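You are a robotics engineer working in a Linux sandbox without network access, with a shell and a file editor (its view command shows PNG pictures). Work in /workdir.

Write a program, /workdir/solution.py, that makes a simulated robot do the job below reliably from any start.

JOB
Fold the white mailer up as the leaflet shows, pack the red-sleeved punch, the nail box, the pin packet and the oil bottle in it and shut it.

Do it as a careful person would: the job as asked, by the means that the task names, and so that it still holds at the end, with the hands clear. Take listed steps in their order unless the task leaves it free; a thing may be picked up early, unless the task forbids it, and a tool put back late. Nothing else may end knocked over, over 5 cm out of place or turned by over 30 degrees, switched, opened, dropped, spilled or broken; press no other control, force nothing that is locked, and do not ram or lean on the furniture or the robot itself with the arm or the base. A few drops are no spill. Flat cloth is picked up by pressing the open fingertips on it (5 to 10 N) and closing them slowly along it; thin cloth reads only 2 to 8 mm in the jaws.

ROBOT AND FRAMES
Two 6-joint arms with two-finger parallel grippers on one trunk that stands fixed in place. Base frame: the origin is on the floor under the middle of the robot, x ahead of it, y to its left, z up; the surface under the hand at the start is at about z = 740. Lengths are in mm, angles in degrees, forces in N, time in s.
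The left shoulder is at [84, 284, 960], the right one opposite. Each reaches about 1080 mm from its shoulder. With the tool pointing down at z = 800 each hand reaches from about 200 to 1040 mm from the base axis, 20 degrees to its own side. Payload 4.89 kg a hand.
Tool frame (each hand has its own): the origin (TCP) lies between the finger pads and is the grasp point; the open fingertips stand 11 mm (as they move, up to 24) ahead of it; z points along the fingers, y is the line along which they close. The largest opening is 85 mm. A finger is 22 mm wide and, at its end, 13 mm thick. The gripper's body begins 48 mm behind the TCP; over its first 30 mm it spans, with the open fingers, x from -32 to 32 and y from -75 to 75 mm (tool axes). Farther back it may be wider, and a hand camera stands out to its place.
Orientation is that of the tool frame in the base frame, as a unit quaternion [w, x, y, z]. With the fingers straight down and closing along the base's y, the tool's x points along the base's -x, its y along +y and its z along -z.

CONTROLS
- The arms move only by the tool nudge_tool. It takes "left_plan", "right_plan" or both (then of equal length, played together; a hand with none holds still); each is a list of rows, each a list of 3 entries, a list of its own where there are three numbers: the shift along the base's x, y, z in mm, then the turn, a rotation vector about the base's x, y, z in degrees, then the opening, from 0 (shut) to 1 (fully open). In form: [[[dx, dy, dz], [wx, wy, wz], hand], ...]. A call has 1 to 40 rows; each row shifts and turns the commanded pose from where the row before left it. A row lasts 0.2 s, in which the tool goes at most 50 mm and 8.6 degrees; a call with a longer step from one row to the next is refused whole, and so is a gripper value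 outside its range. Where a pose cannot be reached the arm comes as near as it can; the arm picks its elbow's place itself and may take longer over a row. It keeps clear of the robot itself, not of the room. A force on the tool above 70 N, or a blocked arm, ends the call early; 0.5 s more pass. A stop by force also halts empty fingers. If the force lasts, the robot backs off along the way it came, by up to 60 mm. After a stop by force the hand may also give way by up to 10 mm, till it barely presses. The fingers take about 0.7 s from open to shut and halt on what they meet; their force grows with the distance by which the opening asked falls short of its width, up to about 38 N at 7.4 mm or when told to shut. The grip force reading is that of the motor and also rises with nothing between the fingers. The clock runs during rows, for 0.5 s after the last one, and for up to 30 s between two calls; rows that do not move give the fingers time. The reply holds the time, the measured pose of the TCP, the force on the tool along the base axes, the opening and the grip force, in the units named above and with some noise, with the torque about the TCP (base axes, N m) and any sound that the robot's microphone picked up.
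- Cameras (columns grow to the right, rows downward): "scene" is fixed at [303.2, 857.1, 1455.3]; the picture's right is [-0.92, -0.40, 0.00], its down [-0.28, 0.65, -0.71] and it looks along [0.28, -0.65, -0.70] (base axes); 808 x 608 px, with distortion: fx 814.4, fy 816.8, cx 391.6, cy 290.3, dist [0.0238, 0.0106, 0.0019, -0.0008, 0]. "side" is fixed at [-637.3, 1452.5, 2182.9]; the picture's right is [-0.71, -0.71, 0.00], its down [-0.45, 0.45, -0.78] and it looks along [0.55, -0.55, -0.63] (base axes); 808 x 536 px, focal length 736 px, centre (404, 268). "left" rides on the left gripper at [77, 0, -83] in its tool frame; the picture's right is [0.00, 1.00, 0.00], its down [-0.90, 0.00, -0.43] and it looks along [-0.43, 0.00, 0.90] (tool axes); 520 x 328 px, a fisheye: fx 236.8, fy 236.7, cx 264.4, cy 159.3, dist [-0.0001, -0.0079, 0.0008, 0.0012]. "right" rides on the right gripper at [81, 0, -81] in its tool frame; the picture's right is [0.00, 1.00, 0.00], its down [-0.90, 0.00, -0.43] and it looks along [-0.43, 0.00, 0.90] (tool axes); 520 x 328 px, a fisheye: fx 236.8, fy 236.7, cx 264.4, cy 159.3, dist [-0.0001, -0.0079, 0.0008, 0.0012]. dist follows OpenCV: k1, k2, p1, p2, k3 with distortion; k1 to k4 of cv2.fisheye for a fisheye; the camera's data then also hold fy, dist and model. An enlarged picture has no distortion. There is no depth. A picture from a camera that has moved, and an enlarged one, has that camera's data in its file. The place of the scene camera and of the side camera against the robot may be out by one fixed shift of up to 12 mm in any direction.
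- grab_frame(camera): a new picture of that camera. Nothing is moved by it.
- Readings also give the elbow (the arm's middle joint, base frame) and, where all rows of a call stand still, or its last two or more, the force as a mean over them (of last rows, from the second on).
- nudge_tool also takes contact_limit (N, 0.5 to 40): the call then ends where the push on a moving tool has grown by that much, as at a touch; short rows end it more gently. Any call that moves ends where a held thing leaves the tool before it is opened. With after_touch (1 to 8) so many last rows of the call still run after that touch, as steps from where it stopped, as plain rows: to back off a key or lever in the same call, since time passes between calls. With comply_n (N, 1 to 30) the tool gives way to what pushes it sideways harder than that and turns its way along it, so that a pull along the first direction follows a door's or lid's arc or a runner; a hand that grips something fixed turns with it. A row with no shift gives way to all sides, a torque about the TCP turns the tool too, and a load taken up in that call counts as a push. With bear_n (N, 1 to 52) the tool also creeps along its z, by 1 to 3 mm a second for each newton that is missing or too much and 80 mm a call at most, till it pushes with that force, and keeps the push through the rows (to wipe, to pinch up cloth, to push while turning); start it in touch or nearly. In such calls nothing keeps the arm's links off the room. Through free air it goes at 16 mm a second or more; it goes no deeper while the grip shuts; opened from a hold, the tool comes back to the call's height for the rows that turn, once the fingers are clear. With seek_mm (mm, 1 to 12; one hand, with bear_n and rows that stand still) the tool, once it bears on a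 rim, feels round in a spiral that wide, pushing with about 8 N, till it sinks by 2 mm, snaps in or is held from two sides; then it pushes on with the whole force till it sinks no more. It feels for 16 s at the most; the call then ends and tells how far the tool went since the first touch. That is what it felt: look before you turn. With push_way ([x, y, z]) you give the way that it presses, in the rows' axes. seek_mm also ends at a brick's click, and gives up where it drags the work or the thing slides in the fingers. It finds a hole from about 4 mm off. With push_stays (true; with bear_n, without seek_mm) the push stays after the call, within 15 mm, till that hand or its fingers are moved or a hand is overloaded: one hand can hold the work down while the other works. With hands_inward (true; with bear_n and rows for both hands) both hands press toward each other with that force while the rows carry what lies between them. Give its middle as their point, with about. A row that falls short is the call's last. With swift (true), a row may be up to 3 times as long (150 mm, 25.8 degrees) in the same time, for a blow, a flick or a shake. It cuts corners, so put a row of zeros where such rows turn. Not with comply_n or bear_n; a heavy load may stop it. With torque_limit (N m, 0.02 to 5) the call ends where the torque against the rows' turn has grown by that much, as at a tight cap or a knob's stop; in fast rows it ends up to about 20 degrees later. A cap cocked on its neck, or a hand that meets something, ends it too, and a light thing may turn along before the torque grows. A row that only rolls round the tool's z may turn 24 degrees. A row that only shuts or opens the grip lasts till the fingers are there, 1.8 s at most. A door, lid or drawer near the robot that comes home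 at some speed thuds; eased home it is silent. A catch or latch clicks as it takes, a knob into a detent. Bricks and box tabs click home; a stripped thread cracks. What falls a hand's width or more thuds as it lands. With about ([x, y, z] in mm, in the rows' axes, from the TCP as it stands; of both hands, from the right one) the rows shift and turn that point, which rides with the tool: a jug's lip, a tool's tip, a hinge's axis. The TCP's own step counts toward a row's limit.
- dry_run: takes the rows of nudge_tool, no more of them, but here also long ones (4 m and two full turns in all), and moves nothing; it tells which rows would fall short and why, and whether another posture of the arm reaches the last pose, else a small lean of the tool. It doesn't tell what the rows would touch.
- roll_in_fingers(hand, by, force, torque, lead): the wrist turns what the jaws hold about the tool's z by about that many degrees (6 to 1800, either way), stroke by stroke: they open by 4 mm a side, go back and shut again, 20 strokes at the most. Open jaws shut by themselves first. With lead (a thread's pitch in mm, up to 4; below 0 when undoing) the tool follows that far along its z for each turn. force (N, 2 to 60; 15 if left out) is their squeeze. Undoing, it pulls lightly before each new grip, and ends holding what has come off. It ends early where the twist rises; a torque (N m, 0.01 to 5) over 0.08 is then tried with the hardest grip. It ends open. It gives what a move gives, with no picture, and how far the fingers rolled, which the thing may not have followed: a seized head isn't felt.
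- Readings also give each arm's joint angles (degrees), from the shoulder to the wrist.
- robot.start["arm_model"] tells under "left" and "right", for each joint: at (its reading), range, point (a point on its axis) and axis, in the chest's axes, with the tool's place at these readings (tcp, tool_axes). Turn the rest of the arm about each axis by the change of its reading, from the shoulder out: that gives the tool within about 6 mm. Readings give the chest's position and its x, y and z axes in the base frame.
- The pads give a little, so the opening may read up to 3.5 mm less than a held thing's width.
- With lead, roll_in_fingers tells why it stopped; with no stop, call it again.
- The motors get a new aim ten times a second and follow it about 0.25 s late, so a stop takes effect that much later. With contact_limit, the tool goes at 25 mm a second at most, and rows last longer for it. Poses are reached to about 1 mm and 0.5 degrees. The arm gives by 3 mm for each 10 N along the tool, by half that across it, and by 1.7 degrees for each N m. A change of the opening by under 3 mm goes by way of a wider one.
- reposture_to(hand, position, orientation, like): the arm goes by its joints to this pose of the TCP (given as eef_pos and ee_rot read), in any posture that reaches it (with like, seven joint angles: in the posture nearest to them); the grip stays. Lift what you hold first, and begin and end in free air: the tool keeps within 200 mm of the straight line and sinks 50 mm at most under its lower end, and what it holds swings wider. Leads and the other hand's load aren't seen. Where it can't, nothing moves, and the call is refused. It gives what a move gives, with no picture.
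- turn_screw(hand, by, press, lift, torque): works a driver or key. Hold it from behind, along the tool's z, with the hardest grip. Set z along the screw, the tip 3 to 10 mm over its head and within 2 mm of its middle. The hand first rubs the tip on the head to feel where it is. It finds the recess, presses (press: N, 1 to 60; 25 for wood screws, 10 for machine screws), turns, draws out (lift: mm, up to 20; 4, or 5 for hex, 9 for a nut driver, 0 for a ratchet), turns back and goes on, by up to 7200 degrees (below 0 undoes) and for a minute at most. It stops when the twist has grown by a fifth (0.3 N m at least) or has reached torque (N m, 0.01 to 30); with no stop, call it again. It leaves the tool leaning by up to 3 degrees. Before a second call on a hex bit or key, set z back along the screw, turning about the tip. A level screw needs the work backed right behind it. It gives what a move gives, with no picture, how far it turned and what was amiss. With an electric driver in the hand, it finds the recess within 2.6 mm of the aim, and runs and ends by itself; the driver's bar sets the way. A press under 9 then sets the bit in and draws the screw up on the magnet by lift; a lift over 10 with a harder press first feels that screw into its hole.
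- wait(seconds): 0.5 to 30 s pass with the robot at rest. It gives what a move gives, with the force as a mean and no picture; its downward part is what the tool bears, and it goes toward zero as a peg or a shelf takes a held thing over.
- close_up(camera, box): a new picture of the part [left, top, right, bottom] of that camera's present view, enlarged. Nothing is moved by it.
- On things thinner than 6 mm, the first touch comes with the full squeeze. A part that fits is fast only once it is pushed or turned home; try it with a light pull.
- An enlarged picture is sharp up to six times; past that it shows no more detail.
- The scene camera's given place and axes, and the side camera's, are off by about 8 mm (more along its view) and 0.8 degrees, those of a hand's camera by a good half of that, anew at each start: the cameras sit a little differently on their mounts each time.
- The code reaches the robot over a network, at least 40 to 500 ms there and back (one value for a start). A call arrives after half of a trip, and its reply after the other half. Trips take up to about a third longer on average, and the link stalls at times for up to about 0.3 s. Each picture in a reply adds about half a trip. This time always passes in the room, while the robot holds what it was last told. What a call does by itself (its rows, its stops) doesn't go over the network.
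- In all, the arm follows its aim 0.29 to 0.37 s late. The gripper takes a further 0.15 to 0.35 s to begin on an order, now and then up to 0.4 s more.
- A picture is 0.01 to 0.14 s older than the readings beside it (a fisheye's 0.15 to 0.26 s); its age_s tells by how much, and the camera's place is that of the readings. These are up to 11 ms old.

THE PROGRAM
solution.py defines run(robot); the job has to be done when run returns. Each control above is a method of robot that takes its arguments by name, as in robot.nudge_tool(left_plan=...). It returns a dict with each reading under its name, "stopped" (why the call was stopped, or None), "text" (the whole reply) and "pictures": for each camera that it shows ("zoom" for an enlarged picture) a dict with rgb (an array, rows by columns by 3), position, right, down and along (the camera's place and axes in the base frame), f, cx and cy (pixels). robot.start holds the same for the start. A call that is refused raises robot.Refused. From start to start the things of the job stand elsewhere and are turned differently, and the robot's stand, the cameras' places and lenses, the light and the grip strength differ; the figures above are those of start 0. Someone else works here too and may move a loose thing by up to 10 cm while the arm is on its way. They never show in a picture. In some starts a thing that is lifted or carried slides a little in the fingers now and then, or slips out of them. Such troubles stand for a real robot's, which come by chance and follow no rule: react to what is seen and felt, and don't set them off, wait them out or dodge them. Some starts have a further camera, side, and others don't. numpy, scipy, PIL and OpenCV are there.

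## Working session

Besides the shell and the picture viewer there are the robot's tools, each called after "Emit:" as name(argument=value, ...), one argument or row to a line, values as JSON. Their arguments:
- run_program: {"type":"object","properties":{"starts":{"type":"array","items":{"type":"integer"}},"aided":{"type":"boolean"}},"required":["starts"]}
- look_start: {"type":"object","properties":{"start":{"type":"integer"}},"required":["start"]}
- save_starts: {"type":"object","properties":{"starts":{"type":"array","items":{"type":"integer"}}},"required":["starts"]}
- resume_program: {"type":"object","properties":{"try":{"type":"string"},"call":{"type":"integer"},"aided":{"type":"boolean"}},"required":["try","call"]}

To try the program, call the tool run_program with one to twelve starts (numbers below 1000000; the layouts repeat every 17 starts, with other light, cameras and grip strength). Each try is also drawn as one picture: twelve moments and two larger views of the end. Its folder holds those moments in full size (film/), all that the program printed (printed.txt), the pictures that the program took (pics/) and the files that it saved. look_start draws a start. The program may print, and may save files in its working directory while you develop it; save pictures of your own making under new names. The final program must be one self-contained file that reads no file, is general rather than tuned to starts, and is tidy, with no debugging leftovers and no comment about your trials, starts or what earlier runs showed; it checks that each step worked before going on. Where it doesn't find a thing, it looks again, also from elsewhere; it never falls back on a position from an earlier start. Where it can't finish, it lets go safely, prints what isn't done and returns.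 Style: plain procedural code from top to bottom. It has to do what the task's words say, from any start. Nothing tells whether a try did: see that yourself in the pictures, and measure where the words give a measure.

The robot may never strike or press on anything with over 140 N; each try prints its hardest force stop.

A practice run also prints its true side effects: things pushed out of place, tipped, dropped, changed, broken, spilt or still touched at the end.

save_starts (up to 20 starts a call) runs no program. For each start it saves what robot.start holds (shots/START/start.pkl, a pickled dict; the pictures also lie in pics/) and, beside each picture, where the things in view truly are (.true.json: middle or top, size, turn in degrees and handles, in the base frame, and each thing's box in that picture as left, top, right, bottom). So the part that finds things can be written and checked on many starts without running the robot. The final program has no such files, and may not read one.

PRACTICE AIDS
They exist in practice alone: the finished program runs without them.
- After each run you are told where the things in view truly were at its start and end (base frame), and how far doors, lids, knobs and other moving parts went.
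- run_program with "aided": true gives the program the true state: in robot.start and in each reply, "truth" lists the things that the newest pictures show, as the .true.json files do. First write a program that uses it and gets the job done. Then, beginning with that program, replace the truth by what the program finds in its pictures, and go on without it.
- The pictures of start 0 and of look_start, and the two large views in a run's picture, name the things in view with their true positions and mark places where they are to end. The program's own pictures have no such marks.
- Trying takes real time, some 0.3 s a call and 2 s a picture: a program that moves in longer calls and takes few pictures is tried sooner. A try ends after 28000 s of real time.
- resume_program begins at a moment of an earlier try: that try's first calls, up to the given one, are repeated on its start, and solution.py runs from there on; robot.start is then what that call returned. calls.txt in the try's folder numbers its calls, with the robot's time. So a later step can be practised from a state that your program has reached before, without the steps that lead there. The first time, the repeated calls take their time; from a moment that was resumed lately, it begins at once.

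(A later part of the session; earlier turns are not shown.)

Emit:
run_program(
  starts=[34,36,37,38,39,40,42,46,50],
  aided=true,
)

```text
start 34: the program ran to its end; ended at 780 s after 271 calls; force stops 0; side effects: none; picture: runs/073_start34/film.png
truly, at the start (base frame, mm): white mailer middle [538.0, 71.0, 741.0], turned -113.0 degrees; red-sleeved punch middle [611.0, -285.0, 762.0], turned 160.0 degrees; white mailer inside top [542.0, 69.0, 743.0], turned -113.0 degrees; nail box middle [792.0, 189.0, 751.0], turned 33.0 degrees; pin packet middle [483.0, 318.0, 749.0], turned -45.0 degrees; oil bottle middle [539.0, 434.0, 749.0], turned -44.0 degrees; white mailer left front ear middle [508.0, 226.0, 741.0], turned to -0.0 degrees (shut 90.0, open 0.0); white mailer left inner wall middle [618.0, 261.0, 741.0], turned to 0.0 degrees (shut 90.0, open 0.0); white mailer left wall top middle [605.0, 230.0, 741.0], turned to 0.0 degrees (shut 90.0, open 0.0); white mailer right back ear middle [568.0, -84.0, 741.0], turned to 0.0 degrees (shut 90.0, open 0.0); white mailer left outer wall middle [592.0, 199.0, 741.0], turned to -0.0 degrees (shut 90.0, open 0.0); white mailer right wall top middle [471.0, -88.0, 741.0], turned to 0.0 degrees (shut 90.0, open 0.0); white mailer right inner wall middle [458.0, -119.0, 741.0], turned to 0.0 degrees (shut 90.0, open 0.0); white mailer right outer wall middle [484.0, -57.0, 741.0], turned to -0.0 degrees (shut 90.0, open 0.0); white mailer right lid wing middle [656.0, -109.0, 741.0], turned to 0.0 degrees (shut 90.0, open 0.0); punch rest middle [610.0, -286.0, 745.0], turned 160.0 degrees
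truly, at the end (base frame, mm): white mailer middle [590.0, 26.0, 741.0], turned -91.0 degrees; white mailer inside top [594.0, 26.0, 743.0], turned -91.0 degrees; pin packet middle [612.0, 41.0, 752.0], turned -5.0 degrees; oil bottle middle [602.0, -14.0, 752.0], turned -1.0 degrees; white mailer left wall top middle [592.0, 131.0, 803.0], turned to 84.8 degrees (shut 90.0, open 0.0); white mailer right wall top middle [589.0, -79.0, 803.0], turned to 84.0 degrees (shut 90.0, open 0.0); white mailer left front ear middle [557.0, 132.0, 773.0], turned to 89.5 degrees (shut 90.0, open 0.0); white mailer right front ear middle [554.0, -79.0, 773.0], turned to 89.5 degrees (shut 90.0, open 0.0); white mailer left lid wing middle [592.0, 123.0, 778.0], turned to 89.0 degrees (shut 90.0, open 0.0); white mailer right lid wing middle [589.0, -71.0, 778.0], turned to 89.0 degrees (shut 90.0, open 0.0); white mailer left outer wall middle [592.0, 135.0, 772.0], turned to 89.6 degrees (shut 90.0, open 0.0); white mailer right outer wall middle [589.0, -83.0, 772.0], turned to 89.6 degrees (shut 90.0, open 0.0); white mailer left inner wall middle [592.0, 127.0, 773.0], turned to 94.5 degrees (shut 90.0, open 0.0); white mailer right inner wall middle [589.0, -75.0, 773.0], turned to 95.3 degrees (shut 90.0, open 0.0); white mailer right back ear middle [621.0, -80.0, 770.0], turned to 89.5 degrees (shut 90.0, open 0.0); white mailer left back ear middle [624.0, 131.0, 770.0], turned to 89.5 degrees (shut 90.0, open 0.0)
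truly, parts that move: white mailer left front ear turns from 90 (shut) to 0 (open) degrees: -0 at the start, -0 to -0 on the way, -0 at the end; white mailer left inner wall turns from 90 (shut) to 0 (open) degrees: 0 at the start, 0 to 0 on the way, 0 at the end; white mailer left wall top turns from 90 (shut) to 0 (open) degrees: 0 at the start, 0 to 0 on the way, 0 at the end; white mailer right back ear turns from 90 (shut) to 0 (open) degrees: 0 at the start, 0 to 0 on the way, 0 at the end; white mailer left outer wall turns from 90 (shut) to 0 (open) degrees: -0 at the start, -0 to -0 on the way, -0 at the end; white mailer right wall top turns from 90 (shut) to 0 (open) degrees: 0 at the start, 0 to 0 on the way, -0 at the end; white mailer right inner wall turns from 90 (shut) to 0 (open) degrees: 0 at the start, 0 to 0 on the way, -0 at the end; white mailer right outer wall turns from 90 (shut) to 0 (open) degrees: -0 at the start, -0 to -0 on the way, 0 at the end
The mailer is folded, packed and shut.

start 36: the program ran to its end; ended at 826 s after 281 calls; force stops 0; side effects: none; picture: runs/073_start36/film.png
truly, at the start (base frame, mm): white mailer middle [568.0, -81.0, 741.0], turned -38.0 degrees; red-sleeved punch middle [537.0, -304.0, 762.0], turned -52.0 degrees; white mailer inside top [571.0, -78.0, 743.0], turned -38.0 degrees; nail box middle [597.0, 319.0, 751.0], turned 25.0 degrees; pin packet middle [578.0, 204.0, 749.0], turned -97.0 degrees; oil bottle middle [486.0, 246.0, 749.0], turned -30.0 degrees; white mailer right front ear middle [618.0, -231.0, 741.0], turned to -0.0 degrees (shut 90.0, open 0.0); white mailer right outer wall middle [678.0, -166.0, 741.0], turned to -0.0 degrees (shut 90.0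, open 0.0); white mailer right wall top middle [705.0, -187.0, 741.0], turned to 0.0 degrees (shut 90.0, open 0.0); white mailer right inner wall middle [731.0, -208.0, 741.0], turned to 0.0 degrees (shut 90.0, open 0.0); punch rest middle [538.0, -304.0, 745.0], turned -52.0 degrees; white mailer front wall middle [514.0, -151.0, 741.0], turned to 0.0 degrees (shut 90.0, open 0.0); white mailer right back ear middle [726.0, -92.0, 741.0], turned to 0.0 degrees (shut 90.0, open 0.0); leaflet middle [817.0, 471.0, 873.0], turned -88.0 degrees; white mailer left lid wing middle [584.0, 133.0, 741.0], turned to 0.0 degrees (shut 90.0, open 0.0); white mailer back wall middle [624.0, -10.0, 741.0], turned to -0.0 degrees (shut 90.0, open 0.0)
truly, at the end (base frame, mm): white mailer middle [594.0, 29.0, 741.0], turned -91.0 degrees; red-sleeved punch middle [561.0, 31.0, 759.0], turned 88.0 degrees; white mailer inside top [598.0, 29.0, 743.0], turned -91.0 degrees; nail box middle [613.0, 63.0, 754.0], turned -1.0 degrees; pin packet middle [617.0, 3.0, 752.0], turned -1.0 degrees; oil bottle middle [613.0, -14.0, 770.0], turned -1.0 degrees; white mailer left wall top middle [597.0, 134.0, 803.0], turned to 90.3 degrees (shut 90.0, open 0.0); white mailer right wall top middle [592.0, -76.0, 803.0], turned to 88.1 degrees (shut 90.0, open 0.0); white mailer left front ear middle [561.0, 135.0, 773.0], turned to 89.5 degrees (shut 90.0, open 0.0); white mailer left lid wing middle [597.0, 127.0, 778.0], turned to 89.0 degrees (shut 90.0, open 0.0); white mailer left outer wall middle [597.0, 138.0, 772.0], turned to 89.5 degrees (shut 90.0, open 0.0); white mailer right front ear middle [556.0, -75.0, 773.0], turned to 89.5 degrees (shut 90.0, open 0.0); white mailer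 right lid wing middle [592.0, -68.0, 778.0], turned to 89.0 degrees (shut 90.0, open 0.0); white mailer left inner wall middle [597.0, 131.0, 772.0], turned to 89.0 degrees (shut 90.0, open 0.0); white mailer right outer wall middle [592.0, -79.0, 772.0], turned to 89.5 degrees (shut 90.0, open 0.0); white mailer right inner wall middle [592.0, -72.0, 773.0], turned to 91.3 degrees (shut 90.0, open 0.0)
truly, parts that move: white mailer right front ear turns from 90 (shut) to 0 (open) degrees: -0 at the start, -0 to -0 on the way, -0 at the end; white mailer right outer wall turns from 90 (shut) to 0 (open) degrees: -0 at the start, -0 to -0 on the way, -0 at the end; white mailer right wall top turns from 90 (shut) to 0 (open) degrees: 0 at the start, 0 to 0 on the way, 0 at the end; white mailer right inner wall turns from 90 (shut) to 0 (open) degrees: 0 at the start, 0 to 0 on the way, 0 at the end; white mailer front wall turns from 90 (shut) to 0 (open) degrees: 0 at the start, 0 to 0 on the way, 0 at the end; white mailer right back ear turns from 90 (shut) to 0 (open) degrees: 0 at the start, 0 to 0 on the way, 0 at the end; white mailer left lid wing turns from 90 (shut) to 0 (open) degrees: 0 at the start, 0 to 0 on the way, 0 at the end; white mailer back wall turns from 90 (shut) to 0 (open) degrees: -0 at the start, -0 to -0 on the way, -0 at the end
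The mailer is folded, packed and shut.

start 37: the program ran to its end; ended at 787 s after 264 calls; force stops 0; side effects: none; picture: runs/073_start37/film.png
truly, at the start (base frame, mm): white mailer middle [609.0, -106.0, 741.0], turned 57.0 degrees; red-sleeved punch middle [500.0, -408.0, 762.0], turned 121.0 degrees; white mailer inside top [606.0, -104.0, 743.0], turned 57.0 degrees; nail box middle [612.0, 369.0, 751.0], turned -141.0 degrees; pin packet middle [507.0, 263.0, 749.0], turned -53.0 degrees; oil bottle middle [622.0, 265.0, 749.0], turned -92.0 degrees; white mailer left front ear middle [612.0, -264.0, 741.0], turned to -0.0 degrees (shut 90.0, open 0.0); white mailer front wall middle [684.0, -154.0, 741.0], turned to 0.0 degrees (shut 90.0, open 0.0); white mailer left outer wall middle [534.0, -223.0, 741.0], turned to -0.0 degrees (shut 90.0, open 0.0); leaflet middle [855.0, 369.0, 873.0], turned -82.0 degrees; white mailer left wall top middle [516.0, -251.0, 741.0], turned to 0.0 degrees (shut 90.0, open 0.0); white mailer left inner wall middle [498.0, -279.0, 741.0], turned to 0.0 degrees (shut 90.0, open 0.0); white mailer left back ear middle [464.0, -168.0, 741.0], turned to 0.0 degrees (shut 90.0, open 0.0); white mailer back wall middle [534.0, -57.0, 741.0], turned to -0.0 degrees (shut 90.0, open 0.0); white mailer right front ear middle [754.0, -43.0, 741.0], turned to -0.0 degrees (shut 90.0, open 0.0); white mailer right outer wall middle [684.0, 11.0, 741.0], turned to -0.0 degrees (shut 90.0, open 0.0)
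truly, at the end (base frame, mm): white mailer middle [595.0, 28.0, 741.0], turned -93.0 degrees; red-sleeved punch middle [557.0, 23.0, 759.0], turned -92.0 degrees; white mailer inside top [599.0, 28.0, 743.0], turned -93.0 degrees; nail box middle [612.0, 95.0, 754.0], turned 178.0 degrees; pin packet middle [616.0, 43.0, 752.0], turned -2.0 degrees; oil bottle middle [611.0, -13.0, 752.0], turned 179.0 degrees; white mailer right wall top middle [590.0, -77.0, 802.0], turned to 94.9 degrees (shut 90.0, open 0.0); white mailer left wall top middle [600.0, 133.0, 802.0], turned to 94.4 degrees (shut 90.0, open 0.0); white mailer left front ear middle [565.0, 135.0, 773.0], turned to 89.5 degrees (shut 90.0, open 0.0); white mailer right lid wing middle [591.0, -70.0, 778.0], turned to 88.0 degrees (shut 90.0, open 0.0); white mailer right front ear middle [555.0, -75.0, 773.0], turned to 89.5 degrees (shut 90.0, open 0.0); white mailer left lid wing middle [600.0, 126.0, 778.0], turned to 88.3 degrees (shut 90.0, open 0.0); white mailer right outer wall middle [590.0, -80.0, 772.0], turned to 89.6 degrees (shut 90.0, open 0.0); white mailer left outer wall middle [600.0, 136.0, 772.0], turned to 89.6 degrees (shut 90.0, open 0.0); white mailer right inner wall middle [591.0, -74.0, 772.0], turned to 85.4 degrees (shut 90.0, open 0.0); white mailer left inner wall middle [600.0, 130.0, 772.0], turned to 85.5 degrees (shut 90.0, open 0.0)
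truly, parts that move: white mailer left front ear turns from 90 (shut) to 0 (open) degrees: -0 at the start, -0 to -0 on the way, 0 at the end; white mailer front wall turns from 90 (shut) to 0 (open) degrees: 0 at the start, 0 to 0 on the way, 0 at the end; white mailer left outer wall turns from 90 (shut) to 0 (open) degrees: -0 at the start, -0 to -0 on the way, 0 at the end; white mailer left wall top turns from 90 (shut) to 0 (open) degrees: 0 at the start, 0 to 0 on the way, -0 at the end; white mailer left inner wall turns from 90 (shut) to 0 (open) degrees: 0 at the start, 0 to 0 on the way, -0 at the end; white mailer left back ear turns from 90 (shut) to 0 (open) degrees: 0 at the start, 0 to 0 on the way, 0 at the end; white mailer back wall turns from 90 (shut) to 0 (open) degrees: -0 at the start, -0 to -0 on the way, 0 at the end; white mailer right front ear turns from 90 (shut) to 0 (open) degrees: -0 at the start, -0 to -0 on the way, -0 at the end
The mailer is folded, packed and shut.

start 38: the program ran to its end; ended at 828 s after 262 calls; force stops 0; side effects: none; picture: runs/073_start38/film.png
truly, at the start (base frame, mm): white mailer middle [575.0, -139.0, 741.0], turned -86.0 degrees; red-sleeved punch middle [576.0, -459.0, 762.0], turned -48.0 degrees; white mailer inside top [579.0, -139.0, 743.0], turned -86.0 degrees; nail box middle [560.0, 330.0, 751.0], turned -100.0 degrees; pin packet middle [723.0, 122.0, 749.0], turned 125.0 degrees; oil bottle middle [718.0, 273.0, 749.0], turned 101.0 degrees; white mailer right front ear middle [497.0, -277.0, 741.0], turned to -0.0 degrees (shut 90.0, open 0.0); white mailer right wall top middle [589.0, -312.0, 741.0], turned to 0.0 degrees (shut 90.0, open 0.0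); white mailer right outer wall middle [586.0, -278.0, 741.0], turned to -0.0 degrees (shut 90.0, open 0.0); white mailer right inner wall middle [591.0, -345.0, 741.0], turned to 0.0 degrees (shut 90.0, open 0.0); white mailer left inner wall middle [559.0, 66.0, 741.0], turned to 0.0 degrees (shut 90.0, open 0.0); white mailer left wall top middle [562.0, 33.0, 741.0], turned to 0.0 degrees (shut 90.0, open 0.0); white mailer right back ear middle [673.0, -263.0, 741.0], turned to 0.0 degrees (shut 90.0, open 0.0); punch rest middle [577.0, -458.0, 745.0], turned -48.0 degrees; white mailer front wall middle [486.0, -146.0, 741.0], turned to 0.0 degrees (shut 90.0, open 0.0); white mailer left outer wall middle [564.0, -1.0, 741.0], turned to -0.0 degrees (shut 90.0, open 0.0)
truly, at the end (base frame, mm): white mailer middle [594.0, 19.0, 741.0], turned -91.0 degrees; red-sleeved punch middle [556.0, 21.0, 759.0], turned 89.0 degrees; white mailer inside top [598.0, 19.0, 743.0], turned -91.0 degrees; nail box middle [611.0, 88.0, 754.0], turned 178.0 degrees; pin packet middle [616.0, 34.0, 752.0], turned 180.0 degrees; oil bottle middle [612.0, -22.0, 752.0], turned 180.0 degrees; white mailer left wall top middle [596.0, 125.0, 803.0], turned to 87.1 degrees (shut 90.0, open 0.0); white mailer right wall top middle [592.0, -86.0, 803.0], turned to 82.4 degrees (shut 90.0, open 0.0); white mailer left front ear middle [560.0, 125.0, 773.0], turned to 89.5 degrees (shut 90.0, open 0.0); white mailer left lid wing middle [596.0, 117.0, 778.0], turned to 89.0 degrees (shut 90.0, open 0.0); white mailer right front ear middle [557.0, -85.0, 773.0], turned to 89.5 degrees (shut 90.0, open 0.0); white mailer right lid wing middle [592.0, -78.0, 778.0], turned to 89.0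 degrees (shut 90.0, open 0.0); white mailer left outer wall middle [596.0, 128.0, 772.0], turned to 89.5 degrees (shut 90.0, open 0.0); white mailer right outer wall middle [592.0, -89.0, 772.0], turned to 89.6 degrees (shut 90.0, open 0.0); white mailer left inner wall middle [596.0, 121.0, 773.0], turned to 92.2 degrees (shut 90.0, open 0.0); white mailer right inner wall middle [592.0, -82.0, 773.0], turned to 96.9 degrees (shut 90.0, open 0.0)
truly, parts that move: white mailer right front ear turns from 90 (shut) to 0 (open) degrees: -0 at the start, -0 to -0 on the way, 0 at the end; white mailer right wall top turns from 90 (shut) to 0 (open) degrees: 0 at the start, 0 to 0 on the way, -0 at the end; white mailer right outer wall turns from 90 (shut) to 0 (open) degrees: -0 at the start, -0 to -0 on the way, 0 at the end; white mailer right inner wall turns from 90 (shut) to 0 (open) degrees: 0 at the start, 0 to 0 on the way, -0 at the end; white mailer left inner wall turns from 90 (shut) to 0 (open) degrees: 0 at the start, 0 to 0 on the way, 0 at the end; white mailer left wall top turns from 90 (shut) to 0 (open) degrees: 0 at the start, 0 to 0 on the way, 0 at the end; white mailer right back ear turns from 90 (shut) to 0 (open) degrees: 0 at the start, 0 to 0 on the way, 0 at the end; white mailer front wall turns from 90 (shut) to 0 (open) degrees: 0 at the start, 0 to 0 on the way, 0 at the end
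The mailer is folded, packed and shut.

start 39: the program ran to its end; ended at 808 s after 263 calls; force stops 0; side effects: none; picture: runs/073_start39/film.png
truly, at the start (base frame, mm): white mailer middle [765.0, -58.0, 741.0], turned 18.0 degrees; red-sleeved punch middle [647.0, -373.0, 762.0], turned -21.0 degrees; white mailer inside top [764.0, -54.0, 743.0], turned 18.0 degrees; nail box middle [509.0, 237.0, 751.0], turned 95.0 degrees; pin packet middle [745.0, 347.0, 749.0], turned -129.0 degrees; oil bottle middle [661.0, 384.0, 749.0], turned 90.0 degrees; white mailer left inner wall middle [569.0, -123.0, 741.0], turned to 0.0 degrees (shut 90.0, open 0.0); white mailer left wall top middle [601.0, -113.0, 741.0], turned to 0.0 degrees (shut 90.0, open 0.0); white mailer left outer wall middle [633.0, -102.0, 741.0], turned to -0.0 degrees (shut 90.0, open 0.0); white mailer left front ear middle [668.0, -183.0, 741.0], turned to -0.0 degrees (shut 90.0, open 0.0); white mailer left back ear middle [613.0, -16.0, 741.0], turned to 0.0 degrees (shut 90.0, open 0.0); white mailer left lid wing middle [595.0, 73.0, 741.0], turned to 0.0 degrees (shut 90.0, open 0.0); white mailer front wall middle [793.0, -143.0, 741.0], turned to 0.0 degrees (shut 90.0, open 0.0); white mailer back wall middle [736.0, 27.0, 741.0], turned to -0.0 degrees (shut 90.0, open 0.0); punch rest middle [648.0, -372.0, 745.0], turned -21.0 degrees; white mailer tuck flap middle [682.0, 190.0, 741.0], turned to -0.0 degrees (shut 90.0, open 0.0)
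truly, at the end (base frame, mm): white mailer middle [594.0, 29.0, 741.0], turned -91.0 degrees; white mailer inside top [598.0, 29.0, 743.0], turned -91.0 degrees; nail box middle [604.0, 93.0, 754.0], turned 179.0 degrees; pin packet middle [611.0, 44.0, 752.0], turned 179.0 degrees; oil bottle middle [607.0, -11.0, 752.0], turned 0.0 degrees; white mailer left wall top middle [595.0, 134.0, 803.0], turned to 86.7 degrees (shut 90.0, open 0.0); white mailer right wall top middle [593.0, -76.0, 803.0], turned to 89.4 degrees (shut 90.0, open 0.0); white mailer left front ear middle [559.0, 134.0, 773.0], turned to 89.5 degrees (shut 90.0, open 0.0); white mailer left lid wing middle [595.0, 126.0, 778.0], turned to 89.0 degrees (shut 90.0, open 0.0); white mailer left outer wall middle [595.0, 137.0, 772.0], turned to 89.5 degrees (shut 90.0, open 0.0); white mailer left inner wall middle [595.0, 130.0, 773.0], turned to 92.6 degrees (shut 90.0, open 0.0); white mailer right front ear middle [557.0, -76.0, 773.0], turned to 89.5 degrees (shut 90.0, open 0.0); white mailer right lid wing middle [593.0, -69.0, 778.0], turned to 89.0 degrees (shut 90.0, open 0.0); white mailer right outer wall middle [593.0, -80.0, 772.0], turned to 89.5 degrees (shut 90.0, open 0.0); white mailer right inner wall middle [593.0, -73.0, 773.0], turned to 90.0 degrees (shut 90.0, open 0.0); white mailer left back ear middle [627.0, 134.0, 770.0], turned to 89.5 degrees (shut 90.0, open 0.0)
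truly, parts that move: white mailer left inner wall turns from 90 (shut) to 0 (open) degrees: 0 at the start, 0 to 0 on the way, 0 at the end; white mailer left wall top turns from 90 (shut) to 0 (open) degrees: 0 at the start, 0 to 0 on the way, 0 at the end; white mailer left outer wall turns from 90 (shut) to 0 (open) degrees: -0 at the start, -0 to -0 on the way, -0 at the end; white mailer left front ear turns from 90 (shut) to 0 (open) degrees: -0 at the start, -0 to -0 on the way, -0 at the end; white mailer left back ear turns from 90 (shut) to 0 (open) degrees: 0 at the start, 0 to 0 on the way, 0 at the end; white mailer left lid wing turns from 90 (shut) to 0 (open) degrees: 0 at the start, 0 to 0 on the way, 0 at the end; white mailer front wall turns from 90 (shut) to 0 (open) degrees: 0 at the start, 0 to 0 on the way, 0 at the end; white mailer back wall turns from 90 (shut) to 0 (open) degrees: -0 at the start, -0 to -0 on the way, 0 at the end
The mailer is folded, packed and shut.

start 40: the program ran to its end; ended at 808 s after 263 calls; force stops 0; side effects: none; picture: runs/073_start40/film.png
truly, at the start (base frame, mm): white mailer middle [721.0, 20.0, 741.0], turned 53.0 degrees; red-sleeved punch middle [632.0, -284.0, 762.0], turned -137.0 degrees; white mailer inside top [718.0, 23.0, 743.0], turned 53.0 degrees; nail box middle [631.0, 357.0, 751.0], turned -156.0 degrees; pin packet middle [772.0, 376.0, 749.0], turned 119.0 degrees; oil bottle middle [528.0, 281.0, 749.0], turned -168.0 degrees; white mailer left inner wall middle [598.0, -145.0, 741.0], turned to 0.0 degrees (shut 90.0, open 0.0); white mailer left wall top middle [618.0, -118.0, 741.0], turned to 0.0 degrees (shut 90.0, open 0.0); white mailer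 left outer wall middle [638.0, -91.0, 741.0], turned to -0.0 degrees (shut 90.0, open 0.0); white mailer left front ear middle [713.0, -138.0, 741.0], turned to -0.0 degrees (shut 90.0, open 0.0); punch rest middle [633.0, -285.0, 745.0], turned -137.0 degrees; white mailer left back ear middle [572.0, -32.0, 741.0], turned to 0.0 degrees (shut 90.0, open 0.0); white mailer right lid wing middle [650.0, 223.0, 741.0], turned to 0.0 degrees (shut 90.0, open 0.0); white mailer left lid wing middle [507.0, 32.0, 741.0], turned to 0.0 degrees (shut 90.0, open 0.0); white mailer front wall middle [793.0, -33.0, 741.0], turned to 0.0 degrees (shut 90.0, open 0.0); white mailer back wall middle [650.0, 74.0, 741.0], turned to -0.0 degrees (shut 90.0, open 0.0)
truly, at the end (base frame, mm): white mailer middle [592.0, 29.0, 741.0], turned -91.0 degrees; white mailer inside top [596.0, 29.0, 743.0], turned -91.0 degrees; nail box middle [608.0, 94.0, 754.0], turned 178.0 degrees; pin packet middle [612.0, 43.0, 752.0], turned 179.0 degrees; oil bottle middle [608.0, -13.0, 752.0], turned 179.0 degrees; white mailer left wall top middle [594.0, 134.0, 803.0], turned to 87.0 degrees (shut 90.0, open 0.0); white mailer right wall top middle [590.0, -76.0, 803.0], turned to 86.5 degrees (shut 90.0, open 0.0); white mailer left front ear middle [559.0, 135.0, 773.0], turned to 89.5 degrees (shut 90.0, open 0.0); white mailer left lid wing middle [595.0, 126.0, 778.0], turned to 89.0 degrees (shut 90.0, open 0.0); white mailer left outer wall middle [595.0, 137.0, 772.0], turned to 89.5 degrees (shut 90.0, open 0.0); white mailer right front ear middle [554.0, -76.0, 773.0], turned to 89.5 degrees (shut 90.0, open 0.0); white mailer right lid wing middle [590.0, -69.0, 778.0], turned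 to 89.0 degrees (shut 90.0, open 0.0); white mailer left inner wall middle [594.0, 130.0, 773.0], turned to 92.4 degrees (shut 90.0, open 0.0); white mailer right outer wall middle [590.0, -80.0, 772.0], turned to 89.5 degrees (shut 90.0, open 0.0); white mailer right inner wall middle [590.0, -73.0, 773.0], turned to 92.8 degrees (shut 90.0, open 0.0); white mailer left back ear middle [627.0, 133.0, 770.0], turned to 89.5 degrees (shut 90.0, open 0.0)
truly, parts that move: white mailer left inner wall turns from 90 (shut) to 0 (open) degrees: 0 at the start, 0 to 0 on the way, -0 at the end; white mailer left wall top turns from 90 (shut) to 0 (open) degrees: 0 at the start, 0 to 0 on the way, -0 at the end; white mailer left outer wall turns from 90 (shut) to 0 (open) degrees: -0 at the start, -0 to -0 on the way, -0 at the end; white mailer left front ear turns from 90 (shut) to 0 (open) degrees: -0 at the start, -0 to -0 on the way, 0 at the end; white mailer left back ear turns from 90 (shut) to 0 (open) degrees: 0 at the start, 0 to 0 on the way, 0 at the end; white mailer right lid wing turns from 90 (shut) to 0 (open) degrees: 0 at the start, 0 to 0 on the way, 0 at the end; white mailer left lid wing turns from 90 (shut) to 0 (open) degrees: 0 at the start, 0 to 0 on the way, 0 at the end; white mailer front wall turns from 90 (shut) to 0 (open) degrees: 0 at the start, 0 to 0 on the way, 0 at the end
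The mailer is folded, packed and shut.

start 42: the program ran to its end; ended at 884 s after 303 calls; force stops 0; side effects: none; picture: runs/073_start42/film.png
truly, at the start (base frame, mm): white mailer middle [770.0, -105.0, 742.0], turned -43.0 degrees; red-sleeved punch middle [691.0, -367.0, 762.0], turned -76.0 degrees; white mailer inside top [773.0, -102.0, 743.0], turned -43.0 degrees; nail box middle [575.0, 330.0, 751.0], turned 53.0 degrees; pin packet middle [575.0, 185.0, 749.0], turned 125.0 degrees; oil bottle middle [680.0, 142.0, 749.0], turned -89.0 degrees; punch rest middle [692.0, -367.0, 745.0], turned -76.0 degrees; white mailer front wall middle [709.0, -170.0, 742.0], turned to 0.0 degrees (shut 90.0, open 0.0); white mailer left front ear middle [614.0, -79.0, 742.0], turned to -0.0 degrees (shut 90.0, open 0.0); white mailer right front ear middle [805.0, -259.0, 742.0], turned to 0.0 degrees (shut 90.0, open 0.0); white mailer left outer wall middle [669.0, -10.0, 742.0], turned to -0.0 degrees (shut 90.0, open 0.0); white mailer right outer wall middle [871.0, -201.0, 742.0], turned to 0.0 degrees (shut 90.0, open 0.0); white mailer left wall top middle [644.0, 14.0, 742.0], turned to -0.0 degrees (shut 90.0, open 0.0); white mailer right wall top middle [896.0, -224.0, 742.0], turned to -0.0 degrees (shut 90.0, open 0.0); leaflet middle [961.0, 352.0, 873.0], turned -90.0 degrees; white mailer left inner wall middle [620.0, 36.0, 742.0], turned to -0.0 degrees (shut 90.0, open 0.0)
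truly, at the end (base frame, mm): white mailer middle [595.0, -12.0, 741.0], turned -91.0 degrees; red-sleeved punch middle [557.0, -8.0, 759.0], turned 89.0 degrees; white mailer inside top [599.0, -12.0, 743.0], turned -91.0 degrees; nail box middle [612.0, 51.0, 754.0], turned -1.0 degrees; pin packet middle [621.0, 3.0, 752.0], turned 174.0 degrees; oil bottle middle [610.0, -54.0, 752.0], turned -1.0 degrees; white mailer left wall top middle [598.0, 94.0, 803.0], turned to 88.1 degrees (shut 90.0, open 0.0); white mailer right wall top middle [593.0, -117.0, 803.0], turned to 85.5 degrees (shut 90.0, open 0.0); white mailer left front ear middle [563.0, 94.0, 773.0], turned to 89.5 degrees (shut 90.0, open 0.0); white mailer left lid wing middle [598.0, 86.0, 778.0], turned to 89.0 degrees (shut 90.0, open 0.0); white mailer right front ear middle [558.0, -116.0, 773.0], turned to 89.5 degrees (shut 90.0, open 0.0); white mailer left outer wall middle [598.0, 97.0, 772.0], turned to 89.5 degrees (shut 90.0, open 0.0); white mailer right lid wing middle [593.0, -109.0, 778.0], turned to 89.0 degrees (shut 90.0, open 0.0); white mailer left inner wall middle [598.0, 90.0, 773.0], turned to 91.3 degrees (shut 90.0, open 0.0); white mailer right outer wall middle [593.0, -120.0, 772.0], turned to 89.6 degrees (shut 90.0, open 0.0); white mailer right inner wall middle [593.0, -113.0, 773.0], turned to 93.8 degrees (shut 90.0, open 0.0)
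truly, parts that move: white mailer front wall turns from 90 (shut) to 0 (open) degrees: 0 at the start, 0 to 0 on the way, 0 at the end; white mailer left front ear turns from 90 (shut) to 0 (open) degrees: -0 at the start, -0 to -0 on the way, -0 at the end; white mailer right front ear turns from 90 (shut) to 0 (open) degrees: 0 at the start, 0 to 0 on the way, 0 at the end; white mailer left outer wall turns from 90 (shut) to 0 (open) degrees: -0 at the start, -0 to -0 on the way, -0 at the end; white mailer right outer wall turns from 90 (shut) to 0 (open) degrees: 0 at the start, 0 to 0 on the way, 0 at the end; white mailer left wall top turns from 90 (shut) to 0 (open) degrees: -0 at the start, -0 to -0 on the way, -0 at the end; white mailer right wall top turns from 90 (shut) to 0 (open) degrees: -0 at the start, -0 to -0 on the way, -0 at the end; white mailer left inner wall turns from 90 (shut) to 0 (open) degrees: -0 at the start, -0 to -0 on the way, -0 at the end
The mailer is folded, packed and shut.

start 46: the program ran to its end; ended at 826 s after 275 calls; force stops 0; side effects: none; picture: runs/073_start46/film.png
truly, at the start (base frame, mm): white mailer middle [706.0, -139.0, 741.0], turned 145.0 degrees; red-sleeved punch middle [604.0, -452.0, 762.0], turned -14.0 degrees; white mailer inside top [704.0, -142.0, 743.0], turned 145.0 degrees; nail box middle [468.0, 220.0, 751.0], turned 148.0 degrees; pin packet middle [640.0, 321.0, 749.0], turned -161.0 degrees; oil bottle middle [572.0, 221.0, 749.0], turned -25.0 degrees; white mailer tuck flap middle [556.0, -353.0, 741.0], turned to -0.0 degrees (shut 90.0, open 0.0); white mailer lid middle [604.0, -284.0, 741.0], turned to -0.0 degrees (shut 90.0, open 0.0);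 white mailer left lid wing middle [702.0, -353.0, 741.0], turned to 0.0 degrees (shut 90.0, open 0.0); punch rest middle [605.0, -450.0, 745.0], turned -14.0 degrees; white mailer back wall middle [655.0, -212.0, 741.0], turned to -0.0 degrees (shut 90.0, open 0.0); white mailer right lid wing middle [506.0, -216.0, 741.0], turned to 0.0 degrees (shut 90.0, open 0.0); white mailer left back ear middle [763.0, -286.0, 741.0], turned to 0.0 degrees (shut 90.0, open 0.0); white mailer right back ear middle [548.0, -136.0, 741.0], turned to 0.0 degrees (shut 90.0, open 0.0); white mailer left outer wall middle [820.0, -218.0, 741.0], turned to -0.0 degrees (shut 90.0, open 0.0); white mailer right outer wall middle [592.0, -59.0, 741.0], turned to -0.0 degrees (shut 90.0, open 0.0)
truly, at the end (base frame, mm): white mailer middle [595.0, 0.0, 741.0], turned -91.0 degrees; red-sleeved punch middle [559.0, 3.0, 759.0], turned 89.0 degrees; white mailer inside top [599.0, 0.0, 743.0], turned -91.0 degrees; nail box middle [611.0, 65.0, 754.0], turned 179.0 degrees; pin packet middle [618.0, 15.0, 752.0], turned 176.0 degrees; oil bottle middle [612.0, -42.0, 752.0], turned -1.0 degrees; white mailer right wall top middle [593.0, -105.0, 802.0], turned to 90.9 degrees (shut 90.0, open 0.0); white mailer left wall top middle [596.0, 105.0, 803.0], turned to 88.7 degrees (shut 90.0, open 0.0); white mailer left front ear middle [560.0, 106.0, 773.0], turned to 89.5 degrees (shut 90.0, open 0.0); white mailer right front ear middle [558.0, -105.0, 773.0], turned to 89.5 degrees (shut 90.0, open 0.0); white mailer right lid wing middle [594.0, -97.0, 778.0], turned to 89.0 degrees (shut 90.0, open 0.0); white mailer left lid wing middle [596.0, 98.0, 778.0], turned to 89.0 degrees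 (shut 90.0, open 0.0); white mailer right outer wall middle [593.0, -108.0, 772.0], turned to 89.5 degrees (shut 90.0, open 0.0); white mailer left outer wall middle [596.0, 109.0, 772.0], turned to 89.5 degrees (shut 90.0, open 0.0); white mailer right inner wall middle [593.0, -101.0, 772.0], turned to 88.4 degrees (shut 90.0, open 0.0); white mailer left inner wall middle [596.0, 102.0, 773.0], turned to 90.6 degrees (shut 90.0, open 0.0)
truly, parts that move: white mailer tuck flap turns from 90 (shut) to 0 (open) degrees: -0 at the start, -0 to -0 on the way, -0 at the end; white mailer lid turns from 90 (shut) to 0 (open) degrees: -0 at the start, -0 to -0 on the way, -0 at the end; white mailer left lid wing turns from 90 (shut) to 0 (open) degrees: 0 at the start, 0 to 0 on the way, 0 at the end; white mailer back wall turns from 90 (shut) to 0 (open) degrees: -0 at the start, -0 to -0 on the way, 0 at the end; white mailer right lid wing turns from 90 (shut) to 0 (open) degrees: 0 at the start, 0 to 0 on the way, 0 at the end; white mailer left back ear turns from 90 (shut) to 0 (open) degrees: 0 at the start, 0 to 0 on the way, 0 at the end; white mailer right back ear turns from 90 (shut) to 0 (open) degrees: 0 at the start, 0 to 0 on the way, 0 at the end; white mailer left outer wall turns from 90 (shut) to 0 (open) degrees: -0 at the start, -0 to -0 on the way, -0 at the end
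The mailer is folded, packed and shut.

start 50: the program ran to its end; ended at 800 s after 272 calls; force stops 0; side effects: none; picture: runs/073_start50/film.png
truly, at the start (base frame, mm): white mailer middle [506.0, -86.0, 741.0], turned -67.0 degrees; red-sleeved punch middle [573.0, -408.0, 762.0], turned -114.0 degrees; white mailer inside top [509.0, -84.0, 743.0], turned -67.0 degrees; nail box middle [398.0, 194.0, 751.0], turned -166.0 degrees; pin packet middle [508.0, 255.0, 749.0], turned 179.0 degrees; oil bottle middle [634.0, 204.0, 749.0], turned -35.0 degrees; white mailer right inner wall middle [585.0, -276.0, 741.0], turned to 0.0 degrees (shut 90.0, open 0.0); white mailer right wall top middle [572.0, -245.0, 741.0], turned to 0.0 degrees (shut 90.0, open 0.0); white mailer right outer wall middle [559.0, -214.0, 741.0], turned to 0.0 degrees (shut 90.0, open 0.0); white mailer right back ear middle [637.0, -173.0, 741.0], turned to 0.0 degrees (shut 90.0, open 0.0); punch rest middle [574.0, -408.0, 745.0], turned -114.0 degrees; white mailer right front ear middle [474.0, -241.0, 741.0], turned to -0.0 degrees (shut 90.0, open 0.0); leaflet middle [839.0, 350.0, 873.0], turned -90.0 degrees; white mailer right lid wing middle [716.0, -128.0, 741.0], turned to 0.0 degrees (shut 90.0, open 0.0); white mailer left lid wing middle [624.0, 93.0, 741.0], turned to 0.0 degrees (shut 90.0, open 0.0); white mailer back wall middle [588.0, -51.0, 741.0], turned to -0.0 degrees (shut 90.0, open 0.0)
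truly, at the end (base frame, mm): white mailer middle [595.0, 23.0, 741.0], turned -91.0 degrees; white mailer inside top [599.0, 23.0, 743.0], turned -91.0 degrees; nail box middle [616.0, 87.0, 754.0], turned -1.0 degrees; pin packet middle [618.0, 37.0, 752.0], turned 174.0 degrees; oil bottle middle [612.0, -18.0, 752.0], turned -1.0 degrees; white mailer left wall top middle [597.0, 128.0, 803.0], turned to 86.0 degrees (shut 90.0, open 0.0); white mailer right wall top middle [593.0, -82.0, 803.0], turned to 86.2 degrees (shut 90.0, open 0.0); white mailer left front ear middle [562.0, 129.0, 773.0], turned to 89.5 degrees (shut 90.0, open 0.0); white mailer left lid wing middle [597.0, 120.0, 778.0], turned to 89.0 degrees (shut 90.0, open 0.0); white mailer left outer wall middle [597.0, 132.0, 772.0], turned to 89.6 degrees (shut 90.0, open 0.0); white mailer right front ear middle [558.0, -81.0, 773.0], turned to 89.5 degrees (shut 90.0, open 0.0); white mailer right lid wing middle [594.0, -74.0, 778.0], turned to 89.0 degrees (shut 90.0, open 0.0); white mailer left inner wall middle [597.0, 124.0, 773.0], turned to 93.3 degrees (shut 90.0, open 0.0); white mailer right outer wall middle [593.0, -86.0, 772.0], turned to 89.6 degrees (shut 90.0, open 0.0); white mailer right inner wall middle [593.0, -78.0, 773.0], turned to 93.2 degrees (shut 90.0, open 0.0); white mailer left back ear middle [629.0, 128.0, 770.0], turned to 89.5 degrees (shut 90.0, open 0.0)
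truly, parts that move: white mailer right inner wall turns from 90 (shut) to 0 (open) degrees: 0 at the start, 0 to 0 on the way, -0 at the end; white mailer right wall top turns from 90 (shut) to 0 (open) degrees: 0 at the start, 0 to 0 on the way, -0 at the end; white mailer right outer wall turns from 90 (shut) to 0 (open) degrees: 0 at the start, 0 to 0 on the way, 0 at the end; white mailer right back ear turns from 90 (shut) to 0 (open) degrees: 0 at the start, 0 to 0 on the way, 0 at the end; white mailer right front ear turns from 90 (shut) to 0 (open) degrees: -0 at the start, -0 to -0 on the way, 0 at the end; white mailer right lid wing turns from 90 (shut) to 0 (open) degrees: 0 at the start, 0 to 0 on the way, 0 at the end; white mailer left lid wing turns from 90 (shut) to 0 (open) degrees: 0 at the start, 0 to 0 on the way, 0 at the end; white mailer back wall turns from 90 (shut) to 0 (open) degrees: -0 at the start, -0 to -0 on the way, 0 at the end
The mailer is folded, packed and shut.
```

```bash
cd /workdir; ./sm 073; grep "in tray" runs/073*/log.txt | cut -c10-140
```

```text
== runs/073_start34
271 780s PRINT The mailer is folded, packed and shut.
2 clicks; looks 18; 271 780s look at 590,26 -91.1 err 0.5,-0.2,-0.2 -0.1 li=82/91 tu=91/88 ri=89/95 [0.97 0.7]
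== runs/073_start36
41 93s    * set_down:1045<shift_thing:1058 row 1 (left hand): the force on the tool changed by as much as was as
239 710s    * set_down:1045<put_in:1074<fetch:1095 row 3 (left hand): the force on the tool changed by as much as was as
253 740s    * set_down:1045<put_in:1074<fetch:1095 row 2 (left hand): the force on the tool changed by as much as was as
281 826s PRINT The mailer is folded, packed and shut.
2 clicks; looks 18; 281 826s look at 595,29 -91.4 err 0.2,0.7,-0.1 -0.4 li=82/91 tu=92/88 [0.90 0.8]
== runs/073_start37
264 786s PRINT The mailer is folded, packed and shut.
2 clicks; looks 17; 264 786s look at 595,27 -92.6 err 0.6,0.0,-0.1 0.4 li=81/91 tu=92/88 rt=88/95 [0.94 0.8]
== runs/073_start38
132 449s    * bear:262<hold_front_wall:852<raise_side:896 row 3 (left hand): the held thing left the tool; the commanded pose i
174 581s    * roll_side:966<attempt:311<work_through:1454 row 11 (right hand): the held thing left the tool; the commanded pose
262 828s PRINT The mailer is folded, packed and shut.
2 clicks; looks 17; 262 828s look at 594,20 -90.8 err -1.0,0.1,-0.2 0.2 li=81/91 tu=92/88 rt=88/82 ri=89/97 [0.95 0.8]
== runs/073_start39
263 807s PRINT The mailer is folded, packed and shut.
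2 clicks; looks 18; 263 807s look at 593,29 -90.6 err 0.3,-1.5,-0.2 0.4 fr=91/85 li=82/91 tu=91/88 [0.92 0.8]
== runs/073_start40
263 807s PRINT The mailer is folded, packed and shut.
2 clicks; looks 18; 263 807s look at 592,28 -91.4 err 0.6,-0.3,-0.2 -0.4 li=82/91 tu=92/88 [0.89 0.8]
== runs/073_start42
303 884s PRINT The mailer is folded, packed and shut.
2 clicks; looks 18; 303 884s look at 596,-13 -91.2 err 0.9,0.6,-0.1 -0.2 li=81/91 tu=92/88 [0.93 0.7]
== runs/073_start46
275 826s PRINT The mailer is folded, packed and shut.
2 clicks; looks 18; 275 826s look at 604,2 -90.6 err -2.5,8.6,-0.4 0.4 fr=91/85 ba=101/91 li=78/91 tu=101/88 [0.77 0.9]
== runs/073_start50
187 576s    * bear:262<hold_front_wall:852<carry_tray:983 row 3 (left hand): the held thing left the tool; the commanded pose i
272 799s PRINT The mailer is folded, packed and shut.
2 clicks; looks 18; 272 799s look at 596,22 -91.0 err 0.9,1.0,-0.2 -0.0 li=81/91 tu=92/88 [0.97 0.8]
start34/log.txt:207 614s in tray punch True 4,-34,18 y-90.0 t45
start34/log.txt:221 641s in tray nail box True -31,17,14 y0.0 t0
start34/log.txt:235 671s in tray pin packet True -8,23,12 y-1.0 t0
start34/log.txt:249 703s in tray oil bottle True 40,15,12 y0.0 t0
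start36/log.txt:217 657s in tray punch True -2,-26,18 y90.0 t15
start36/log.txt:231 688s in tray nail box True -31,20,14 y-1.0 t0
start36/log.txt:245 718s in tray pin packet True 24,25,12 y-1.0 t0
start36/log.txt:259 749s in tray oil bottle True 42,19,33 y-1.0 t11
start37/log.txt:197 606s in tray punch True 7,-35,19 y-91.0 t49
start37/log.txt:211 634s in tray nail box True -31,18,14 y179.0 t0
start37/log.txt:225 666s in tray pin packet True -9,22,12 y0.0 t0
start37/log.txt:239 699s in tray oil bottle True 40,19,12 y-179.0 t0
start38/log.txt:198 646s in tray punch True 1,-32,18 y89.0 t15
start38/log.txt:212 677s in tray nail box True -34,17,14 y179.0 t0
start38/log.txt:226 711s in tray pin packet True -6,23,12 y179.0 t0
start38/log.txt:240 745s in tray oil bottle True 41,20,12 y179.0 t0
start39/log.txt:199 636s in tray punch True -1,-30,18 y90.0 t15
start39/log.txt:213 665s in tray nail box True -34,15,14 y-180.0 t0
start39/log.txt:227 696s in tray pin packet True -5,21,12 y180.0 t0
start39/log.txt:241 729s in tray oil bottle True 40,19,12 y0.0 t0
start40/log.txt:199 631s in tray punch True 4,-32,18 y-90.0 t45
start40/log.txt:213 661s in tray nail box True -33,16,14 y-180.0 t0
start40/log.txt:227 695s in tray pin packet True -7,21,12 y-180.0 t0
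start40/log.txt:241 726s in tray oil bottle True 41,19,12 y180.0 t0
start42/log.txt:239 716s in tray punch True -3,-31,18 y90.0 t15
start42/log.txt:253 747s in tray nail box True -33,16,14 y0.0 t0
start42/log.txt:267 778s in tray pin packet True -5,27,12 y180.0 t0
start42/log.txt:281 807s in tray oil bottle True 42,19,12 y0.0 t0
start46/log.txt:211 652s in tray punch True -2,-32,18 y90.0 t15
start46/log.txt:225 683s in tray nail box True -32,17,14 y-180.0 t0
start46/log.txt:239 713s in tray pin packet True -7,24,12 y180.0 t0
start46/log.txt:253 746s in tray oil bottle True 42,20,12 y0.0 t0
start50/log.txt:208 625s in tray punch True 9,-32,18 y-90.0 t45
start50/log.txt:222 658s in tray nail box True -32,20,14 y0.0 t0
start50/log.txt:236 691s in tray pin packet True -6,23,12 y-180.0 t0
start50/log.txt:250 720s in tray oil bottle True 40,22,12 y0.0 t0
```

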